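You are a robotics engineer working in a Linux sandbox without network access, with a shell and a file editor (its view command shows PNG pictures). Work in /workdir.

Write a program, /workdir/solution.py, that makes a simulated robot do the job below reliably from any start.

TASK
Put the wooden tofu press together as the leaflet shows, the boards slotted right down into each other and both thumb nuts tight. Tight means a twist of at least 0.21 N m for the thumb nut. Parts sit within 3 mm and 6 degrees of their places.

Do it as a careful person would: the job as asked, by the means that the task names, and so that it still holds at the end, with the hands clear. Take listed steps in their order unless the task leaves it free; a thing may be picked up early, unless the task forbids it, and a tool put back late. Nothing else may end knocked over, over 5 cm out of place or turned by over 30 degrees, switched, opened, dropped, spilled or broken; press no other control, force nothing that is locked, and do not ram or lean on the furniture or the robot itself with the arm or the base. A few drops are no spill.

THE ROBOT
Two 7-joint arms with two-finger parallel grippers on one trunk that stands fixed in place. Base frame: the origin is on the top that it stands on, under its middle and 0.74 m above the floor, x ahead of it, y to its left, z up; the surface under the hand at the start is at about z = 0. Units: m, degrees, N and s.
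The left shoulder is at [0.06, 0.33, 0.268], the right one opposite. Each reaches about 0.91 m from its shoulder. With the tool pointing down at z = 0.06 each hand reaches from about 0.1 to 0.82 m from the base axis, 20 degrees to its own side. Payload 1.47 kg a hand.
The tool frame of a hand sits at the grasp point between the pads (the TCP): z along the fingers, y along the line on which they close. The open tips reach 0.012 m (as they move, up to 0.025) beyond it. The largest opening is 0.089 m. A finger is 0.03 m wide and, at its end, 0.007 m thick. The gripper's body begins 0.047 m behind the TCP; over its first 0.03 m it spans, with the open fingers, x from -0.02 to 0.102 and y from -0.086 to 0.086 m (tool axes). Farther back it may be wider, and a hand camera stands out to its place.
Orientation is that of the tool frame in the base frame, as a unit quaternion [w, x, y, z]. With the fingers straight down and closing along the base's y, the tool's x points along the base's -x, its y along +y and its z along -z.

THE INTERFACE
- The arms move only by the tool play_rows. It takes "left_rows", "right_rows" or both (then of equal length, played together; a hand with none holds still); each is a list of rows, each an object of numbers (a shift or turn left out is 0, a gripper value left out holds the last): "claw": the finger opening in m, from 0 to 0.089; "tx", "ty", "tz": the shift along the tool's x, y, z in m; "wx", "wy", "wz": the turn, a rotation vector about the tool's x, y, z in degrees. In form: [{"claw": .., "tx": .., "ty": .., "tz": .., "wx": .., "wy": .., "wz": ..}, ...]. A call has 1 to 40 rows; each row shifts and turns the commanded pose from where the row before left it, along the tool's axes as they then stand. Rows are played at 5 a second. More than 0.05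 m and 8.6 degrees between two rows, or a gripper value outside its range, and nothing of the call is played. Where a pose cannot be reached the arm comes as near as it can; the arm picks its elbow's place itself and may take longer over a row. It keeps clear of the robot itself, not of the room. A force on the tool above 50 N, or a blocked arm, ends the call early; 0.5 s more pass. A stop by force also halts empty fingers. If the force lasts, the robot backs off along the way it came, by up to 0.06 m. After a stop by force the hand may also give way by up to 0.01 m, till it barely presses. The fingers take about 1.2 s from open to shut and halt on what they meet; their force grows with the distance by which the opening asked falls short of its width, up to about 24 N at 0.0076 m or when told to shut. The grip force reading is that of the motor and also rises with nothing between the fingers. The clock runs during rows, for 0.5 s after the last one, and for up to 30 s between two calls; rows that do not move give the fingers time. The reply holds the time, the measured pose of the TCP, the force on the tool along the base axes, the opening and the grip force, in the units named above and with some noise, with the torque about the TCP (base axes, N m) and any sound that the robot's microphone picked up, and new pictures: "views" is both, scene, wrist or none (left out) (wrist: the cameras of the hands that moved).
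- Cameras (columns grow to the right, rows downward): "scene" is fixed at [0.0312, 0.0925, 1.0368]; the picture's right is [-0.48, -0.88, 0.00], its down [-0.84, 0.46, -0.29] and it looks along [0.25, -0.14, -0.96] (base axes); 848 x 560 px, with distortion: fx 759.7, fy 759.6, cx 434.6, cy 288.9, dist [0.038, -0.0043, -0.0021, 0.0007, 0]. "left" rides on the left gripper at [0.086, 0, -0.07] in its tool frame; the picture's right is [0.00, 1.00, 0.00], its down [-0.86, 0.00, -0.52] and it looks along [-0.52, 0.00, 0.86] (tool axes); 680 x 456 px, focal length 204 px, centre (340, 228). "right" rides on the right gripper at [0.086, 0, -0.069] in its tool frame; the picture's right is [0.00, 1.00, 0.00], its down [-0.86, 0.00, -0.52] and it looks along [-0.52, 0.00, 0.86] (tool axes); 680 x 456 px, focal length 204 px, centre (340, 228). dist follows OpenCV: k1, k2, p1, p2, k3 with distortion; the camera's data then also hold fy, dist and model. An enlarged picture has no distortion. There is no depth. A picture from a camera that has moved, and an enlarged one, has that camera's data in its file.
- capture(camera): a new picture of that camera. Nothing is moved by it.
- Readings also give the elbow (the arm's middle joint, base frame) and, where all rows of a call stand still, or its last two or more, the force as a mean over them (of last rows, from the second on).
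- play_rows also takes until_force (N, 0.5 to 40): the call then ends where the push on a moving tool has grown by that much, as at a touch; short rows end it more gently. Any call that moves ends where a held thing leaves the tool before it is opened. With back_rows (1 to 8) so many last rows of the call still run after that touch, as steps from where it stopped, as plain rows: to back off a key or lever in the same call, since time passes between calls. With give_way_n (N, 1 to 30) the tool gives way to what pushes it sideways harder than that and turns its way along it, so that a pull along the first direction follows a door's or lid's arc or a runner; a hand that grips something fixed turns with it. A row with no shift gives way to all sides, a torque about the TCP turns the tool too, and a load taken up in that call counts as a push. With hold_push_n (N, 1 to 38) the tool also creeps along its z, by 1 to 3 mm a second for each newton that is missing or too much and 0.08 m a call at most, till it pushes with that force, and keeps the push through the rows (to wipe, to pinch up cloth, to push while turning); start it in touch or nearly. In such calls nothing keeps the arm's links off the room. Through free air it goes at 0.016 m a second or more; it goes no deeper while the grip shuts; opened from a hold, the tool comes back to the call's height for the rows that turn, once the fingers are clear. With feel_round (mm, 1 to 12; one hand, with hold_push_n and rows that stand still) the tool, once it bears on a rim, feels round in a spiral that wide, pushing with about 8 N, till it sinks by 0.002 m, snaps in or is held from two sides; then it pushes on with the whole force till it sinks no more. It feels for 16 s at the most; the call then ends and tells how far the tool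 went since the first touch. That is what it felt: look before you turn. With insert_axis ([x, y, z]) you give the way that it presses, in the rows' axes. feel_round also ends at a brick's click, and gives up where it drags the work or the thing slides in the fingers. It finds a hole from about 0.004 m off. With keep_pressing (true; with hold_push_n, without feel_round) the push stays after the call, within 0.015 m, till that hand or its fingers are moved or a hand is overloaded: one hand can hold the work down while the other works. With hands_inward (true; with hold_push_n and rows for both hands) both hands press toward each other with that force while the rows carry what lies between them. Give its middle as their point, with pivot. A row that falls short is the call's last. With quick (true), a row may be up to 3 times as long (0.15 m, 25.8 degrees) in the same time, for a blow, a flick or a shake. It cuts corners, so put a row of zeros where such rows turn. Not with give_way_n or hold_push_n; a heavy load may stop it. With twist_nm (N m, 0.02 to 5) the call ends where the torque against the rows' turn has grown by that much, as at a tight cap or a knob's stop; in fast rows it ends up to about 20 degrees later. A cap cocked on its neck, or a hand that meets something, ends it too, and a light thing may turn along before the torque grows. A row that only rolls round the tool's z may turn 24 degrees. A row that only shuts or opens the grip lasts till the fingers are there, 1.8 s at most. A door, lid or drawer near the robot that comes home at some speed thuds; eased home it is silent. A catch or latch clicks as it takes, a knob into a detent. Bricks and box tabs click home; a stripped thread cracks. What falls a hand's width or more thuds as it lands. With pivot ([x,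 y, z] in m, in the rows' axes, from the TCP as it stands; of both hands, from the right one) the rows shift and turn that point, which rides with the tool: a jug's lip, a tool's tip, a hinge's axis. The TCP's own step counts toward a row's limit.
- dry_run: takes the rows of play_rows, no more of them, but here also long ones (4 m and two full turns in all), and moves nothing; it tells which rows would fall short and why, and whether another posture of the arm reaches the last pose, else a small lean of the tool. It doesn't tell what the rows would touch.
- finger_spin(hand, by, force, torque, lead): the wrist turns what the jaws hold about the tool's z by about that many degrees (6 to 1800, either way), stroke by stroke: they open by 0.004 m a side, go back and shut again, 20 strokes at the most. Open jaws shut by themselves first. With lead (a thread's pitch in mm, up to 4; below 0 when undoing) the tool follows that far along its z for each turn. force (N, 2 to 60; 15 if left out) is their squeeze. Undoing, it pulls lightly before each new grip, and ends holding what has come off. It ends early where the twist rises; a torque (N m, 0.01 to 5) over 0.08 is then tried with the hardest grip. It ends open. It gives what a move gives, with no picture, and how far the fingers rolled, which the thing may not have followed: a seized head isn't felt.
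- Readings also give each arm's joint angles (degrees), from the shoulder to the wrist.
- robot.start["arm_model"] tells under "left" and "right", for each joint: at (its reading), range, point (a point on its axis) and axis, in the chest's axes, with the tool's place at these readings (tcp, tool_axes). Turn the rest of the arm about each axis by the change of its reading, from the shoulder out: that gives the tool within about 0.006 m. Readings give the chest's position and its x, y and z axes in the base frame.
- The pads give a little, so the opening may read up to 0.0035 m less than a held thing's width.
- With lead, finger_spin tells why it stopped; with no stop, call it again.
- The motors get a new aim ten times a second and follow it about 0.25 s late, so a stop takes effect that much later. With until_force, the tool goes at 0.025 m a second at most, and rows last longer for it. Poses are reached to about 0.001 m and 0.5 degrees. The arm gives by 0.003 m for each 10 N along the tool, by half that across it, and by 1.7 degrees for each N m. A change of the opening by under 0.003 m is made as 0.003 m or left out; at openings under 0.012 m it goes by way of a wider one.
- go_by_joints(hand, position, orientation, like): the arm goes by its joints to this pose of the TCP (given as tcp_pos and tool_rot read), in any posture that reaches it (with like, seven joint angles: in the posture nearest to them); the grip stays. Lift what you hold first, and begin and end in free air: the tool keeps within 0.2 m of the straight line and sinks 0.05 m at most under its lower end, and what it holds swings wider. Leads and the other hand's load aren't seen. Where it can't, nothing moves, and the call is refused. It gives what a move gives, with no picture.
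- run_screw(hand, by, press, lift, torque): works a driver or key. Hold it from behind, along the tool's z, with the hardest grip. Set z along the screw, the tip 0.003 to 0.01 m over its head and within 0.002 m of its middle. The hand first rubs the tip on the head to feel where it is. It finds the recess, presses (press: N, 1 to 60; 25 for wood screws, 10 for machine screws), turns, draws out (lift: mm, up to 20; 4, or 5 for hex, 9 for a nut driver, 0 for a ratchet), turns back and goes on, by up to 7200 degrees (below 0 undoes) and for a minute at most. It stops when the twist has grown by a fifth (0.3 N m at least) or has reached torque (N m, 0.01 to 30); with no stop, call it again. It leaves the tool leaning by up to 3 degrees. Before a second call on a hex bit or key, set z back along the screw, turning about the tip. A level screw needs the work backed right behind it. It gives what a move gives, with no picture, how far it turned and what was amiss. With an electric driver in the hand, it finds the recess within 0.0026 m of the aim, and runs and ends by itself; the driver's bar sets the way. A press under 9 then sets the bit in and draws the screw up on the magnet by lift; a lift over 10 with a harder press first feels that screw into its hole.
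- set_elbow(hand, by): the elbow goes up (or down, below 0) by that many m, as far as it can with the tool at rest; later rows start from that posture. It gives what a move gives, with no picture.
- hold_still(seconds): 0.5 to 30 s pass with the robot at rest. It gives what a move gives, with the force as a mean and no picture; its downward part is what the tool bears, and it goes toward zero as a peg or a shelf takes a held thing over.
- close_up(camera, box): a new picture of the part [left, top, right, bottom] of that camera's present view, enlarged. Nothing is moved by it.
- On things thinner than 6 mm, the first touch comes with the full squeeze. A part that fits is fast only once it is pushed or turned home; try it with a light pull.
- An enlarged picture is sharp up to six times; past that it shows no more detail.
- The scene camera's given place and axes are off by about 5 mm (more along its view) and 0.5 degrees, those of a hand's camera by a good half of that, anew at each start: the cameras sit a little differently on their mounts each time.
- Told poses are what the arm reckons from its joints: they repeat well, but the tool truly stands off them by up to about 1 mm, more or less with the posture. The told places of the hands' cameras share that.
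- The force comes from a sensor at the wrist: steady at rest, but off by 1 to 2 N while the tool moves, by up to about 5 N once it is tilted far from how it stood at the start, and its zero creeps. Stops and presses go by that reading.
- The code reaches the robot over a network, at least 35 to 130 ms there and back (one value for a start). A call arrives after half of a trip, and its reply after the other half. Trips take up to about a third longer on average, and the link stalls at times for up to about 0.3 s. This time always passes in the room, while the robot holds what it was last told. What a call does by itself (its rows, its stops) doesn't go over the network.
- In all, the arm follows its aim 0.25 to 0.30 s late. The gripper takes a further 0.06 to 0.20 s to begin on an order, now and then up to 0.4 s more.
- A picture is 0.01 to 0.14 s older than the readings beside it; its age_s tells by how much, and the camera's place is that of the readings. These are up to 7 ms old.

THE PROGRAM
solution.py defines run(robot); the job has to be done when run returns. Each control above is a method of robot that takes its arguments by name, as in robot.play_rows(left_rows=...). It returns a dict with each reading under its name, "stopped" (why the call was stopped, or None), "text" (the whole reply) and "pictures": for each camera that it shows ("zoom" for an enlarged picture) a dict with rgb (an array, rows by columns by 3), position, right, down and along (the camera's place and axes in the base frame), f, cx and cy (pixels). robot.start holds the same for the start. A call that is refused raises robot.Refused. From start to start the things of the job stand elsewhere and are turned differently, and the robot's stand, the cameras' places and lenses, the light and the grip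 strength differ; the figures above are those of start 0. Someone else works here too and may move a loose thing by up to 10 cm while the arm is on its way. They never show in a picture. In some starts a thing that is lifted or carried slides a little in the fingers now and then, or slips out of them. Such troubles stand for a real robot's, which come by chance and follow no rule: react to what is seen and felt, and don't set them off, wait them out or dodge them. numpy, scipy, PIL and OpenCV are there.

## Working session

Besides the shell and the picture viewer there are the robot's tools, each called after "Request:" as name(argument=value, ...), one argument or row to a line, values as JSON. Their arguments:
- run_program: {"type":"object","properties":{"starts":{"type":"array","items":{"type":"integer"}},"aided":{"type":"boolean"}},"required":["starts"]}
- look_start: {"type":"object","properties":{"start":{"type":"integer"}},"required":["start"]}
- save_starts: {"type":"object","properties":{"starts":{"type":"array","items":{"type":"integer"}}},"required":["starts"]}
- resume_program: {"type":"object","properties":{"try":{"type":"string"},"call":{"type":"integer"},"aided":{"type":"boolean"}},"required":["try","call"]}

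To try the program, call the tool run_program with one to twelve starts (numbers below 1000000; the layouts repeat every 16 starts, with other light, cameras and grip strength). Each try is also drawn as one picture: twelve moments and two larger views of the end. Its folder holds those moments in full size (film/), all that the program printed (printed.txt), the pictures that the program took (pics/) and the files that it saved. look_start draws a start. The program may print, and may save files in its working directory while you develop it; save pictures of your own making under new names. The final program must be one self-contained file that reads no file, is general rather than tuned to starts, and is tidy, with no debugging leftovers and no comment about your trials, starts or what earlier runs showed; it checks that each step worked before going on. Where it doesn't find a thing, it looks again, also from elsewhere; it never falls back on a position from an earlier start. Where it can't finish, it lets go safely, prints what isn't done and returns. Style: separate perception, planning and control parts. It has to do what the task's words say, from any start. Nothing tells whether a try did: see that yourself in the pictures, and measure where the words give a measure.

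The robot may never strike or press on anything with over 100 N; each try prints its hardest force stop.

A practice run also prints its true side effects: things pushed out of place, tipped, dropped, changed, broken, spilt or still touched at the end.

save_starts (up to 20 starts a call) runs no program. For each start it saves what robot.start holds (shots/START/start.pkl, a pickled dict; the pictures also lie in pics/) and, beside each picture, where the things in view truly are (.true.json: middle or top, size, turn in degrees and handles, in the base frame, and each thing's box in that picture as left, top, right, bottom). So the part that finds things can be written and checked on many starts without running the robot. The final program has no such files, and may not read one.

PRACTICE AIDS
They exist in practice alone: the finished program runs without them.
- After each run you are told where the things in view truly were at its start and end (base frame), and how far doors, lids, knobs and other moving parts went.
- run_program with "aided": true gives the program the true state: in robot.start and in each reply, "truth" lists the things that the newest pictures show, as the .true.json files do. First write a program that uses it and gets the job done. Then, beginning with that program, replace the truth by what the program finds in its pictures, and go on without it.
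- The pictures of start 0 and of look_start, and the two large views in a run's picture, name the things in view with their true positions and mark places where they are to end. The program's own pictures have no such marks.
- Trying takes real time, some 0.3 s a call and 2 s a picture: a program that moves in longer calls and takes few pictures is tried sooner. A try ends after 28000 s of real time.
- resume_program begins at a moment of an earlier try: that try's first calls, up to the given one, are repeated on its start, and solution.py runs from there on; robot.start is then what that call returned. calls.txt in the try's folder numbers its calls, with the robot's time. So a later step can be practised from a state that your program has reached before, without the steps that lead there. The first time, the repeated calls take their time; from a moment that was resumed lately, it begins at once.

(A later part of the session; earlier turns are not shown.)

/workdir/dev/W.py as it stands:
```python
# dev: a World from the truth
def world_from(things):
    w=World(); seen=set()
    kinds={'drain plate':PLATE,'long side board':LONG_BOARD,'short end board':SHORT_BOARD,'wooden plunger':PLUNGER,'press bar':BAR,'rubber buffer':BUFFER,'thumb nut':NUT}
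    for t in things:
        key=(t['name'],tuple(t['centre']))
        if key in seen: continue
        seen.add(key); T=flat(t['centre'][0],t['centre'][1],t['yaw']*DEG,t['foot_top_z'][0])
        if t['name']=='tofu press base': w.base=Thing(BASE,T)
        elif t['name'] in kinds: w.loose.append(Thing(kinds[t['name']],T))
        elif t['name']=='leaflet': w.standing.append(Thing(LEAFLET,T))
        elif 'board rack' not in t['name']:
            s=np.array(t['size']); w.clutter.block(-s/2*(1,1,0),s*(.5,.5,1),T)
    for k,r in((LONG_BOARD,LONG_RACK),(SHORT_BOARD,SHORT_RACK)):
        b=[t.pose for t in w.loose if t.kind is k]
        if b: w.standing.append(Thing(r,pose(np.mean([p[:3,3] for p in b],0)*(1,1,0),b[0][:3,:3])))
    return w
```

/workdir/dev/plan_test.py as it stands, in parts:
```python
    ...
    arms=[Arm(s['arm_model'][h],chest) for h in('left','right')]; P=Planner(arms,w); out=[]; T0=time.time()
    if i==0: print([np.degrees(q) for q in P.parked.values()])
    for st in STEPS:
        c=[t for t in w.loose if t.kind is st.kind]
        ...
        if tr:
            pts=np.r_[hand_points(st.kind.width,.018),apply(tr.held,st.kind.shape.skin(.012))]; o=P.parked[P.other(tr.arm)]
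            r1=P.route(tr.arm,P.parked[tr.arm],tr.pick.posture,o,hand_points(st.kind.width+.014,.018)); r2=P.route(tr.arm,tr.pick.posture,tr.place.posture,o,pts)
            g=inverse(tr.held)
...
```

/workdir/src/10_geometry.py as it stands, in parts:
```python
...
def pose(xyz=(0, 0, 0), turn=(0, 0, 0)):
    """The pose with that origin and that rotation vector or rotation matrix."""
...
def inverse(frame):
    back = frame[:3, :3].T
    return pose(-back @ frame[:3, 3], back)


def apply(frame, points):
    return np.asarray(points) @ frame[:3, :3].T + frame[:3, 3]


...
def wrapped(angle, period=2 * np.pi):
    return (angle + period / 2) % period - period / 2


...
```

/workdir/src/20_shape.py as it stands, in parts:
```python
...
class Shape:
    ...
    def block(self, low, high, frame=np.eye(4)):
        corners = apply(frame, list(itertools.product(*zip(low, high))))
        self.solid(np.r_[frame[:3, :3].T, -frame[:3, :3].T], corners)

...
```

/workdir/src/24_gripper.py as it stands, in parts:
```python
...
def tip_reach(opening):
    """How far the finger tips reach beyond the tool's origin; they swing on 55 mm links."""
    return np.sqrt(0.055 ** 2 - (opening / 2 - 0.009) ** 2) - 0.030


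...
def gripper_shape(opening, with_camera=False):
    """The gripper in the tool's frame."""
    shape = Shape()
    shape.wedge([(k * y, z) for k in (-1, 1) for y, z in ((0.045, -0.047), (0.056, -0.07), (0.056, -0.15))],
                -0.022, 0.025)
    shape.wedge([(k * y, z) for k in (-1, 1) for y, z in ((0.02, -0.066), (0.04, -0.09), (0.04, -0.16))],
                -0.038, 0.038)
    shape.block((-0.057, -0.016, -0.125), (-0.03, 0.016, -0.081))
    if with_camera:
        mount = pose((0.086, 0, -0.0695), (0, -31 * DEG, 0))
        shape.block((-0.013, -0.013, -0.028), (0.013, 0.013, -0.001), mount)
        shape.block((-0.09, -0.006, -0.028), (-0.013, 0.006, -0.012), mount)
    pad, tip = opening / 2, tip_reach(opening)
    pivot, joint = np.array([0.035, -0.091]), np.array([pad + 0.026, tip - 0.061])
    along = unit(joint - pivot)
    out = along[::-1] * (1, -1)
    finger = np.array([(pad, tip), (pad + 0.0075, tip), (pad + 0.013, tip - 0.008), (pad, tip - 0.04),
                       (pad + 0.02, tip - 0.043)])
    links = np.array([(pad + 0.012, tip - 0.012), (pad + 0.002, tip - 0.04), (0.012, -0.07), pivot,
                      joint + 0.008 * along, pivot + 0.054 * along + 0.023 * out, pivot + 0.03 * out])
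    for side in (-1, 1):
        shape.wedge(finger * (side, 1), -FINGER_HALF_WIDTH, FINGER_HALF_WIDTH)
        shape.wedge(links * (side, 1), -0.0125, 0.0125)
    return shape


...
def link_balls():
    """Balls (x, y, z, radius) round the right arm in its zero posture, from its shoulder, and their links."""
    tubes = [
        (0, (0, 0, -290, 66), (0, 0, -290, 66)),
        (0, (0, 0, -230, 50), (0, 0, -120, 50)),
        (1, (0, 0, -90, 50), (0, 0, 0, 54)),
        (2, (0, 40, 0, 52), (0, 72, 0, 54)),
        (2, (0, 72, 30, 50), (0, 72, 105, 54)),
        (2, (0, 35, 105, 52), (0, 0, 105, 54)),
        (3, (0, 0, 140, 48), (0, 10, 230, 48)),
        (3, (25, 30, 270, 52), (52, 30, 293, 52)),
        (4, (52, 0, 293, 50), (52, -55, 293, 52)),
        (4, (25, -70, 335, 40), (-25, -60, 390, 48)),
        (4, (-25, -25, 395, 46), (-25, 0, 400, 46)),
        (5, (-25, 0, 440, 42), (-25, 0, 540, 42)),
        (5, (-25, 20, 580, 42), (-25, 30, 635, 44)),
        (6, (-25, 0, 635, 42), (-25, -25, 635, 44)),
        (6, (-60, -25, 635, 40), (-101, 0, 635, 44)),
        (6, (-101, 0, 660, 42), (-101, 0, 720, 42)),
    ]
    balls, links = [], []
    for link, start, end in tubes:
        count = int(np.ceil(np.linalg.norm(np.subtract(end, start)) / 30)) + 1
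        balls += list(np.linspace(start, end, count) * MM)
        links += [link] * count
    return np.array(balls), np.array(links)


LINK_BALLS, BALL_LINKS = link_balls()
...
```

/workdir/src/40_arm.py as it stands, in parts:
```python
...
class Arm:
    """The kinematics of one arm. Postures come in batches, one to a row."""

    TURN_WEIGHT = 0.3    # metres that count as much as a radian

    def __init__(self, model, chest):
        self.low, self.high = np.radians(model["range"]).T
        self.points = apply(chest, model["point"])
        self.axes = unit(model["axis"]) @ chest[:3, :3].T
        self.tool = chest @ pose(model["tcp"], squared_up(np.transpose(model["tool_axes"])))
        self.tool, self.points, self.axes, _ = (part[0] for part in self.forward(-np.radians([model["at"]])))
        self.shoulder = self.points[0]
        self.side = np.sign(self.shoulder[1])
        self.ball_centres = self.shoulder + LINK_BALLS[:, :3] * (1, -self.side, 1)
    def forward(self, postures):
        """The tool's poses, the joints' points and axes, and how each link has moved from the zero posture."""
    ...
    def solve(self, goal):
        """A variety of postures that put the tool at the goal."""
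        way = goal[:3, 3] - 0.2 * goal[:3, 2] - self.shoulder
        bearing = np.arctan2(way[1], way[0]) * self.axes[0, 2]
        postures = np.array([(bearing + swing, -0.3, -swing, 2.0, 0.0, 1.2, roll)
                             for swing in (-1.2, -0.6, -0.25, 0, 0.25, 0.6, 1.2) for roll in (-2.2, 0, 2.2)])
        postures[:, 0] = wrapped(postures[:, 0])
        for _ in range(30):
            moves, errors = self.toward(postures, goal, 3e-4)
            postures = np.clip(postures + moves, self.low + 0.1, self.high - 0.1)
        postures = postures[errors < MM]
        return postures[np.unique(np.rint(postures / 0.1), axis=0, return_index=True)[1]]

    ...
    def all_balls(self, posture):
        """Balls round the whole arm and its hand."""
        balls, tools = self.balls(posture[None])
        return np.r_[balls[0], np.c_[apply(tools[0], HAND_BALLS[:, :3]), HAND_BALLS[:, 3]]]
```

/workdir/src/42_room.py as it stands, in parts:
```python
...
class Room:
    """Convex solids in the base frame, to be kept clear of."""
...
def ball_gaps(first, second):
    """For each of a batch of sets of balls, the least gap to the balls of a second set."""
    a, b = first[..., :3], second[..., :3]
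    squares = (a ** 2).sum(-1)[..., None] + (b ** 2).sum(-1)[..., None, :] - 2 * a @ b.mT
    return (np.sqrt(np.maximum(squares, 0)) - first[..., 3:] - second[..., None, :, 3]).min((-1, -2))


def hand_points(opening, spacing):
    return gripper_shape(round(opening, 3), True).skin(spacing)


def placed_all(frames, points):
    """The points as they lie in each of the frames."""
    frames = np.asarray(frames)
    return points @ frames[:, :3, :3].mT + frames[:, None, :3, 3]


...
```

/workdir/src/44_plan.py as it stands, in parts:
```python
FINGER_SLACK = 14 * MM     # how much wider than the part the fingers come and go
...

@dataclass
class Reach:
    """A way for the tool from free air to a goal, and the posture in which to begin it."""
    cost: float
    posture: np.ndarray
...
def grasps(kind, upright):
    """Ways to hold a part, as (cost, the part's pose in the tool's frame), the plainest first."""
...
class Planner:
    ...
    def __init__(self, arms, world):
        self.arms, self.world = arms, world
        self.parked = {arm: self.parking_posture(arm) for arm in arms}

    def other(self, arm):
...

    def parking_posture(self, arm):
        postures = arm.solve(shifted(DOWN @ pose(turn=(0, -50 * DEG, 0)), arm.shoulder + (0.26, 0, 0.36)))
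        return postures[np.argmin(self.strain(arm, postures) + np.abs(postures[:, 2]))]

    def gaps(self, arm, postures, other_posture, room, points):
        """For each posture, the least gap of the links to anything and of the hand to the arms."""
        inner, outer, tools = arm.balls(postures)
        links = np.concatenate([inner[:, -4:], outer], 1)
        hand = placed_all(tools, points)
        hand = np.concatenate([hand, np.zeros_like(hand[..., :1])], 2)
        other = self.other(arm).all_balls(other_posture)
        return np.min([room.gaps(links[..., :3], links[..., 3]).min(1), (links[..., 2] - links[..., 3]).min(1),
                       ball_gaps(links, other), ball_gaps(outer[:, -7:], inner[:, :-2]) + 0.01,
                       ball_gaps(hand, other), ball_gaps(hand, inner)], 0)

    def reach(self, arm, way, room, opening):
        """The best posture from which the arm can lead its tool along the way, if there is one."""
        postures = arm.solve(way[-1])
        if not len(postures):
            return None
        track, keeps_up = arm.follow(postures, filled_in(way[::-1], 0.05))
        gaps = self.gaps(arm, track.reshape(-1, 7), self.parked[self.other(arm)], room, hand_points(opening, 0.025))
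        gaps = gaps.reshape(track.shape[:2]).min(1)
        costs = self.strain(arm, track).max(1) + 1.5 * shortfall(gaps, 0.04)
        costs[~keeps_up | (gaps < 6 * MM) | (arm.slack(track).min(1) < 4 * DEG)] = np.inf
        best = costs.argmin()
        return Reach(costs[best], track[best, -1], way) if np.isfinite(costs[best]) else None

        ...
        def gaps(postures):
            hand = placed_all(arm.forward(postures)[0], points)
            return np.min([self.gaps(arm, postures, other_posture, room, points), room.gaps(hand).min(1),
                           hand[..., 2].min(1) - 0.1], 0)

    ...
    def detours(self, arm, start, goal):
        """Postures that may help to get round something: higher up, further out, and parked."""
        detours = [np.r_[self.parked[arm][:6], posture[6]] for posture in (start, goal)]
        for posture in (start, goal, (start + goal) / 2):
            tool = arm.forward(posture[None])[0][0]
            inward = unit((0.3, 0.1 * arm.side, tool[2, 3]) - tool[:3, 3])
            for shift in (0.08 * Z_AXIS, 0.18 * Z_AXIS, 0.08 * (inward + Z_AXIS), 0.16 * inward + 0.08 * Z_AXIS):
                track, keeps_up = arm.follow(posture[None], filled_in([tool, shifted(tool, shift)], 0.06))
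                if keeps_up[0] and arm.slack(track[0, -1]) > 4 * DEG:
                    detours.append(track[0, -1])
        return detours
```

View /workdir/pics/a.png

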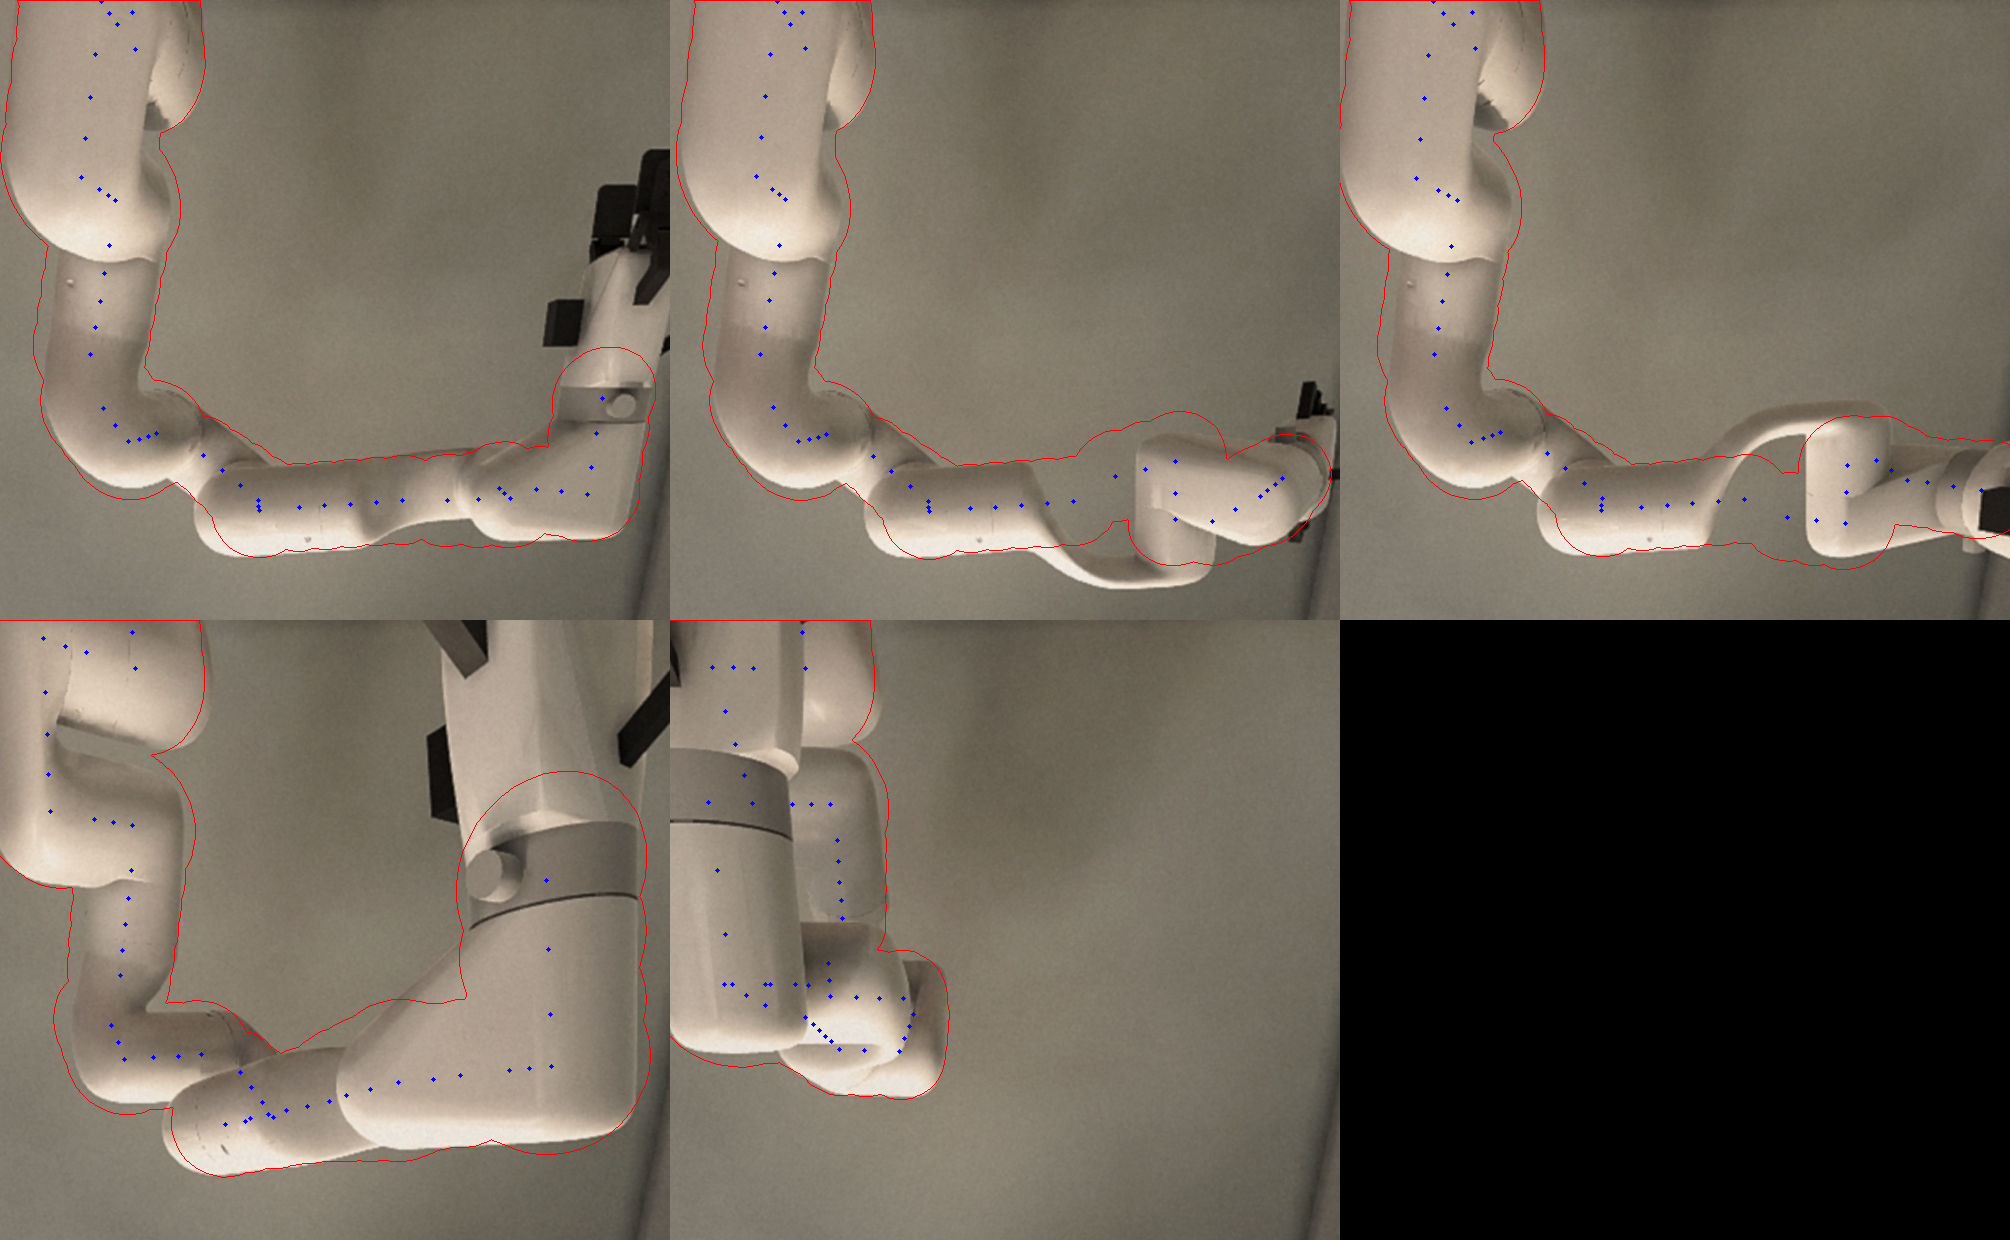

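```bash
cd /workdir; python3 - <<'E'
s=open('src/24_gripper.py').read()
a=s.index('        (4, (-25, -25, 395'); b=s.index('    balls, links = [], []')
s=s[:a]+'''        (4, (-25, -25, 385, 46), (-25, 0, 385, 48)),
        (5, (-25, 0, 420, 43), (-25, 0, 490, 43)),
        (5, (-25, -15, 520, 42), (-25, -62, 580, 38)),
        (5, (-25, -64, 610, 38), (-25, -62, 638, 39)),
        (6, (-25, -30, 635, 42), (-25, 8, 635, 42)),
        (6, (-52, 0, 655, 43), (-101, 0, 635, 43)),
        (6, (-101, 0, 660, 42), (-101, 0, 720, 42)),
    ]
'''+s[b:]
s=s.replace("    if with_camera:","    shape.block((-0.013, -0.066, -0.178), (0.013, 0.066, -0.15))\n    if with_camera:")
open('src/24_gripper.py','w').write(s)
s=open('src/40_arm.py').read()
s=s.replace('''        postures = np.array([(bearing + swing, -0.3, -swing, 2.0, 0.0, 1.2, roll)
                             for swing in (-1.2, -0.6, -0.25, 0, 0.25, 0.6, 1.2) for roll in (-2.2, 0, 2.2)])
        postures[:, 0] = wrapped(postures[:, 0])
''','''        postures = np.array([(wrapped(bearing + swing), pitch, -swing, 2.0, 0.0, 1.2, roll)
                             for swing, pitch in self.ELBOW_SEEDS for roll in (-2.2, 0, 2.2)])
''')
s=s.replace('''as much as a radian
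''','''as much as a radian
    ELBOW_SEEDS = [(0, -0.3), *itertools.product((-1.7, -1.2, -0.7, -0.3, 0.3, 0.7, 1.2, 1.7), (-0.7, 0.4))]
''')
s=s.replace("np.rint(postures / 0.1)","np.rint(postures / 0.25)")
open('src/40_arm.py','w').write(s)
s=open('src/44_plan.py').read()
a=s.index('    def parking_posture'); b=s.index('    def reach(')
s=s[:a]+'''    def gaps(self, arm, postures, other_posture, room, points):
        """For each posture, the least gap of the links to anything and of the hand to the arms."""
        balls, tools = arm.balls(postures)
        moving = balls[:, BALL_LINKS >= 2]
        hand = placed_all(tools, points)
        hand = np.concatenate([hand, np.zeros_like(hand[..., :1])], 2)
        other = self.other(arm).all_balls(other_posture)
        return np.min([room.gaps(moving[..., :3], moving[..., 3]).min(1), (moving[..., 2] - moving[..., 3]).min(1),
                       ball_gaps(moving, other), ball_gaps(balls[:, BALL_LINKS >= 5], balls[:, BALL_LINKS <= 2]),
                       ball_gaps(hand, other), ball_gaps(hand, balls[:, BALL_LINKS <= 3])], 0)

'''+s[b:]
s=s.replace('''        self.parked = {arm: self.parking_posture(arm) for arm in arms}
''','')
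s=s.replace("self.parked[self.other(arm)]","PARKED").replace("self.parked[arm][:6]","PARKED[:6]")
s=s.replace('''

@dataclass
class Reach''','''PARKED = np.radians([80, -5, -80, 45, 0, 130, 0])    # upright, with the shoulder's bulge turned to the back


@dataclass
class Reach''')
open('src/44_plan.py','w').write(s)
s=open('dev/plan_test.py').read()
s=s.replace("    if i==0: print([np.degrees(q) for q in P.parked.values()])\n","").replace("P.parked[P.other(tr.arm)]","PARKED").replace("P.parked[tr.arm]","PARKED")
open('dev/plan_test.py','w').write(s)
E
cat > dev/t.py <<'E'
exec(open('dev/L.py').read())
st=pickle.load(open('shots/0/start.pkl','rb')); A={h:Arm(st['arm_model'][h],pose(st['chest position'])) for h in('left','right')}
print(A['left'].forward(PARKED[None])[0])
for n in(0,1,3):
  s=STEPS[n]; room=Room([(BASE.shape,np.eye(4))]+[(k.kind.shape,k.seat) for k in STEPS[:n]]); op=s.kind.width+FINGER_SLACK; pts=hand_points(op,.003); rows=[]
  for c,held in grasps(s.kind,False):
    T=s.seat@inverse(held); g=room.gaps(apply(T,pts),far=.02); far=pts[:,2]<tip_reach(op)-.025; i=np.where(far,g,1).argmin()
    rows.append((g[i],'lean %.0f x %.0f z %.0f cost %.2f gap %.1f tips %.1f at'%(np.degrees(np.arcsin(inverse(held)[2,0])),apply(inverse(held),(0,0,.02))[0]*1e3,T[2,3]*1e3,c,g[i]*1e3,g[~far].min()*1e3),pts[i]*1e3,apply(T,pts[i])*1e3))
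  print(s.kind.name)
  for r in sorted(rows,key=lambda r:-r[0])[:24:2]: print(*r[1:])
E
python3 dev/t.py
```

```text
[[[ 0.995 -0.001  0.102  0.392]
  [ 0.008 -0.996 -0.086  0.36 ]
  [ 0.102  0.086 -0.991  0.623]
  [ 0.     0.     0.     1.   ]]]
drain plate
lean 20 x -30 z 50 cost 0.82 gap 9.0 tips 5.5 at [ 97.658  -9.286 -63.662] [-92.678  -9.286 142.989]
lean -5 x -24 z 47 cost 0.52 gap 5.5 tips 5.7 at [ 63.566   1.412 -96.979] [-97.316   1.412 138.223]
lean 20 x -20 z 50 cost 0.65 gap 4.4 tips 5.5 at [ -57.      -0.696 -113.522] [ 79.706  -0.696 136.946]
lean 15 x -28 z 49 cost 0.72 gap 3.9 tips 5.6 at [ 91.291  -1.857 -67.488] [-94.031  -1.857 137.895]
lean -10 x -18 z 48 cost 0.53 gap 3.5 tips 5.7 at [  57.743   -1.765 -100.478] [-95.408  -1.765 137.131]
lean 0 x -20 z 46 cost 0.33 gap 3.1 tips 5.7 at [ 73.272  -1.765 -91.147] [-93.272  -1.765 137.074]
lean -5 x -19 z 47 cost 0.43 gap 2.9 tips 5.7 at [ 65.507   1.412 -95.813] [-94.148   1.412 136.892]
lean 10 x 3 z 48 cost 0.28 gap 2.3 tips 5.7 at [101.631   0.    -70.274] [-81.79    0.    135.061]
lean 15 x -18 z 49 cost 0.55 gap 1.8 tips 5.6 at [ 97.658  -1.857 -63.662] [-91.172  -1.857 135.848]
lean -20 x -5 z 50 cost 0.57 gap 1.5 tips 5.5 at [  38.       0.833 -101.25 ] [-82.655   0.833 131.912]
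lean 5 x -26 z 47 cost 0.52 gap 1.0 tips 5.7 at [ 75.372   0.    -77.053] [-92.83    0.    130.481]
lean 20 x -15 z 50 cost 0.57 gap 0.7 tips 5.5 at [ -57.      -0.696 -109.696] [ 83.397  -0.696 133.35 ]
long board
lean 0 x -25 z 72 cost 0.42 gap 20.0 tips 12.8 at [ -57.  -16. -125.] [ 32.    -50.    196.772]
lean 10 x -22 z 74 cost 0.53 gap 20.0 tips 12.8 at [ -57.  -16. -125.] [ 59.516 -50.    187.204]
lean 10 x -27 z 74 cost 0.62 gap 20.0 tips 12.8 at [ -57.  -16. -125.] [ 54.516 -50.    187.204]
lean 15 x -28 z 75 cost 0.72 gap 20.0 tips 12.8 at [ -57.  -16. -125.] [ 64.958 -50.    180.798]
lean 20 x -28 z 75 cost 0.82 gap 20.0 tips 12.8 at [ -57.  -16. -125.] [ 74.776 -50.    173.375]
lean -10 x -8 z 74 cost 0.37 gap 19.8 tips 12.8 at [ 38.     37.949 -87.538] [-64.299   3.949 153.611]
lean 10 x -7 z 74 cost 0.28 gap 19.7 tips 12.8 at [ 97.658  13.    -63.662] [-88.444 -21.    153.653]
lean 10 x -17 z 74 cost 0.45 gap 19.7 tips 12.8 at [ 97.658  13.    -63.662] [-98.444 -21.    153.653]
lean 15 x -8 z 75 cost 0.38 gap 18.6 tips 12.8 at [-54.652  16.    -92.478] [ 74.273 -18.    149.993]
lean 5 x -21 z 73 cost 0.43 gap 18.3 tips 12.8 at [ 83.331  13.    -72.27 ] [-95.885 -21.    152.243]
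lean 25 x -29 z 76 cost 0.92 gap 18.1 tips 12.8 at [ -54.652   16.    -109.696] [ 75.318 -18.    152.112]
lean -15 x 3 z 75 cost 0.30 gap 18.0 tips 12.8 at [ 75.372  13.    -77.053] [-95.294 -21.    129.73 ]
short board
lean -35 x -6 z 83 cost 1.07 gap 2.2 tips -0.3 at [-15.     26.389  -0.37 ] [-80.389  -5.58   91.802]
lean 40 x 7 z 83 cost 1.17 gap 1.1 tips -0.1 at [-15.    -25.278  -0.203] [-28.722  31.416  73.132]
lean -40 x -2 z 83 cost 1.08 gap 0.7 tips -2.1 at [-12.5    31.794  -3.954] [-85.794  -7.761  93.682]
lean -30 x -5 z 75 cost 0.77 gap -0.7 tips -2.4 at [ 15.    -28.278  -4.425] [-25.722 -30.661  71.286]
lean 40 x 2 z 83 cost 1.08 gap -1.1 tips -1.5 at [12.5   31.556 -0.592] [-85.556   5.6    91.107]
lean -35 x -1 z 83 cost 0.98 gap -1.2 tips -4.2 at [-12.5    31.794  -3.954] [-85.794  -4.684  93.304]
lean 30 x 5 z 83 cost 0.97 gap -1.7 tips -1.5 at [12.5   31.556 -0.592] [-85.556   4.929  89.716]
lean -25 x -6 z 75 cost 0.67 gap -1.9 tips -3.7 at [-12.5    31.794  -3.954] [-85.794  -4.769  83.657]
lean -35 x -1 z 75 cost 0.78 gap -2.0 tips -4.2 at [-12.5    31.794  -3.954] [-85.794  -4.684  85.304]
lean -30 x -0 z 83 cost 0.88 gap -2.0 tips -4.5 at [-7.692 34.369 -2.678] [-88.369  -5.135  89.119]
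lean 25 x 6 z 75 cost 0.67 gap -3.0 tips -1.7 at [12.5   31.556 -0.592] [-85.556   3.349  80.61 ]
lean -20 x -7 z 74 cost 0.57 gap -3.4 tips -4.4 at [-12.5    31.794  -3.954] [-85.794  -3.067  82.399]
```

```bash
cd /workdir; ls -la . src dev runs; wc -l src/*.py
```

```text
.:
total 44
drwxr-xr-x  8 agent agent 4096 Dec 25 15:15 .
drwxr-xr-x 22 root  root  4096 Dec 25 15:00 ..
drwxr-xr-x  2 agent agent 4096 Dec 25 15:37 dev
-rw-r--r--  1 agent agent  611 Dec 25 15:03 mont.py
drwxr-xr-x  2 agent agent 4096 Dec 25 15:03 pics
drwxr-xr-x 18 agent agent 4096 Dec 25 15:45 runs
drwxr-xr-x 18 agent agent 4096 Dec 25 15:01 shots
-rw-r--r--  1 agent agent 6764 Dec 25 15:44 solution.py
drwxr-xr-x  2 agent agent 4096 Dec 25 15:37 src
drwxr-xr-x  3 agent agent 4096 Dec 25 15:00 start0

dev:
total 56
drwxr-xr-x 2 agent agent 4096 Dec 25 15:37 .
drwxr-xr-x 8 agent agent 4096 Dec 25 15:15 ..
-rw-r--r-- 1 agent agent 2793 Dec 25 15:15 L.py
-rw-r--r-- 1 agent agent 1001 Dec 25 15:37 W.py
-rw-r--r-- 1 agent agent 1196 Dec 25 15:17 cal.pkl
-rw-r--r-- 1 agent agent 6633 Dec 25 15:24 collect6.py
-rw-r--r-- 1 agent agent 3609 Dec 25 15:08 k0.py
-rw-r--r-- 1 agent agent 5684 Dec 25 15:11 lib0.py
-rw-r--r-- 1 agent agent 1329 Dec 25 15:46 plan_test.py
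-rw-r--r-- 1 agent agent 1767 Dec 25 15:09 rect.py
-rw-r--r-- 1 agent agent  861 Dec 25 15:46 t.py
-rw-r--r-- 1 agent agent 3699 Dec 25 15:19 t2.py

runs:
total 72
drwxr-xr-x 18 agent agent 4096 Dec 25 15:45 .
drwxr-xr-x  8 agent agent 4096 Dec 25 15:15 ..
drwxr-xr-x  4 agent agent 4096 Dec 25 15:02 002_start2
drwxr-xr-x  4 agent agent 4096 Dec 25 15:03 003_start2
drwxr-xr-x  4 agent agent 4096 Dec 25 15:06 004_start0
drwxr-xr-x  4 agent agent 4096 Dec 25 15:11 005_start0
drwxr-xr-x  4 agent agent 4096 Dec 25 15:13 006_start0
drwxr-xr-x  4 agent agent 4096 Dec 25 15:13 006_start12
drwxr-xr-x  4 agent agent 4096 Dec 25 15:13 006_start14
drwxr-xr-x  4 agent agent 4096 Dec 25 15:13 006_start3
drwxr-xr-x  4 agent agent 4096 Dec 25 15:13 006_start5
drwxr-xr-x  4 agent agent 4096 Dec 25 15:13 006_start7
drwxr-xr-x  4 agent agent 4096 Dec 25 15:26 007_start0
drwxr-xr-x  4 agent agent 4096 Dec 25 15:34 008_start0
drwxr-xr-x  4 agent agent 4096 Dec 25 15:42 009_start0
drwxr-xr-x  4 agent agent 4096 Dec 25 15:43 010_start9
drwxr-xr-x  4 agent agent 4096 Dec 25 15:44 011_start9
drwxr-xr-x  4 agent agent 4096 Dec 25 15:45 012_start9

src:
total 80
drwxr-xr-x 2 agent agent  4096 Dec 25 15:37 .
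drwxr-xr-x 8 agent agent  4096 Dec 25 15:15 ..
-rw-r--r-- 1 agent agent   528 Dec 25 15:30 00_head.py
-rw-r--r-- 1 agent agent  2230 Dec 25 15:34 10_geometry.py
-rw-r--r-- 1 agent agent  7616 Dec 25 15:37 20_shape.py
-rw-r--r-- 1 agent agent  6491 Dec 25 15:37 22_kit.py
-rw-r--r-- 1 agent agent  4459 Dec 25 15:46 24_gripper.py
-rw-r--r-- 1 agent agent  2205 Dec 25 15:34 30_view.py
-rw-r--r-- 1 agent agent  5991 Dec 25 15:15 32_fit.py
-rw-r--r-- 1 agent agent  1375 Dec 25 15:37 38_world.py
-rw-r--r-- 1 agent agent  4629 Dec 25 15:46 40_arm.py
-rw-r--r-- 1 agent agent  1978 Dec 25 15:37 42_room.py
-rw-r--r-- 1 agent agent 10316 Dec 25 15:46 44_plan.py
   18 src/00_head.py
   81 src/10_geometry.py
  144 src/20_shape.py
  151 src/22_kit.py
  103 src/24_gripper.py
   46 src/30_view.py
  112 src/32_fit.py
   28 src/38_world.py
   83 src/40_arm.py
   46 src/42_room.py
  201 src/44_plan.py
 1013 total
```

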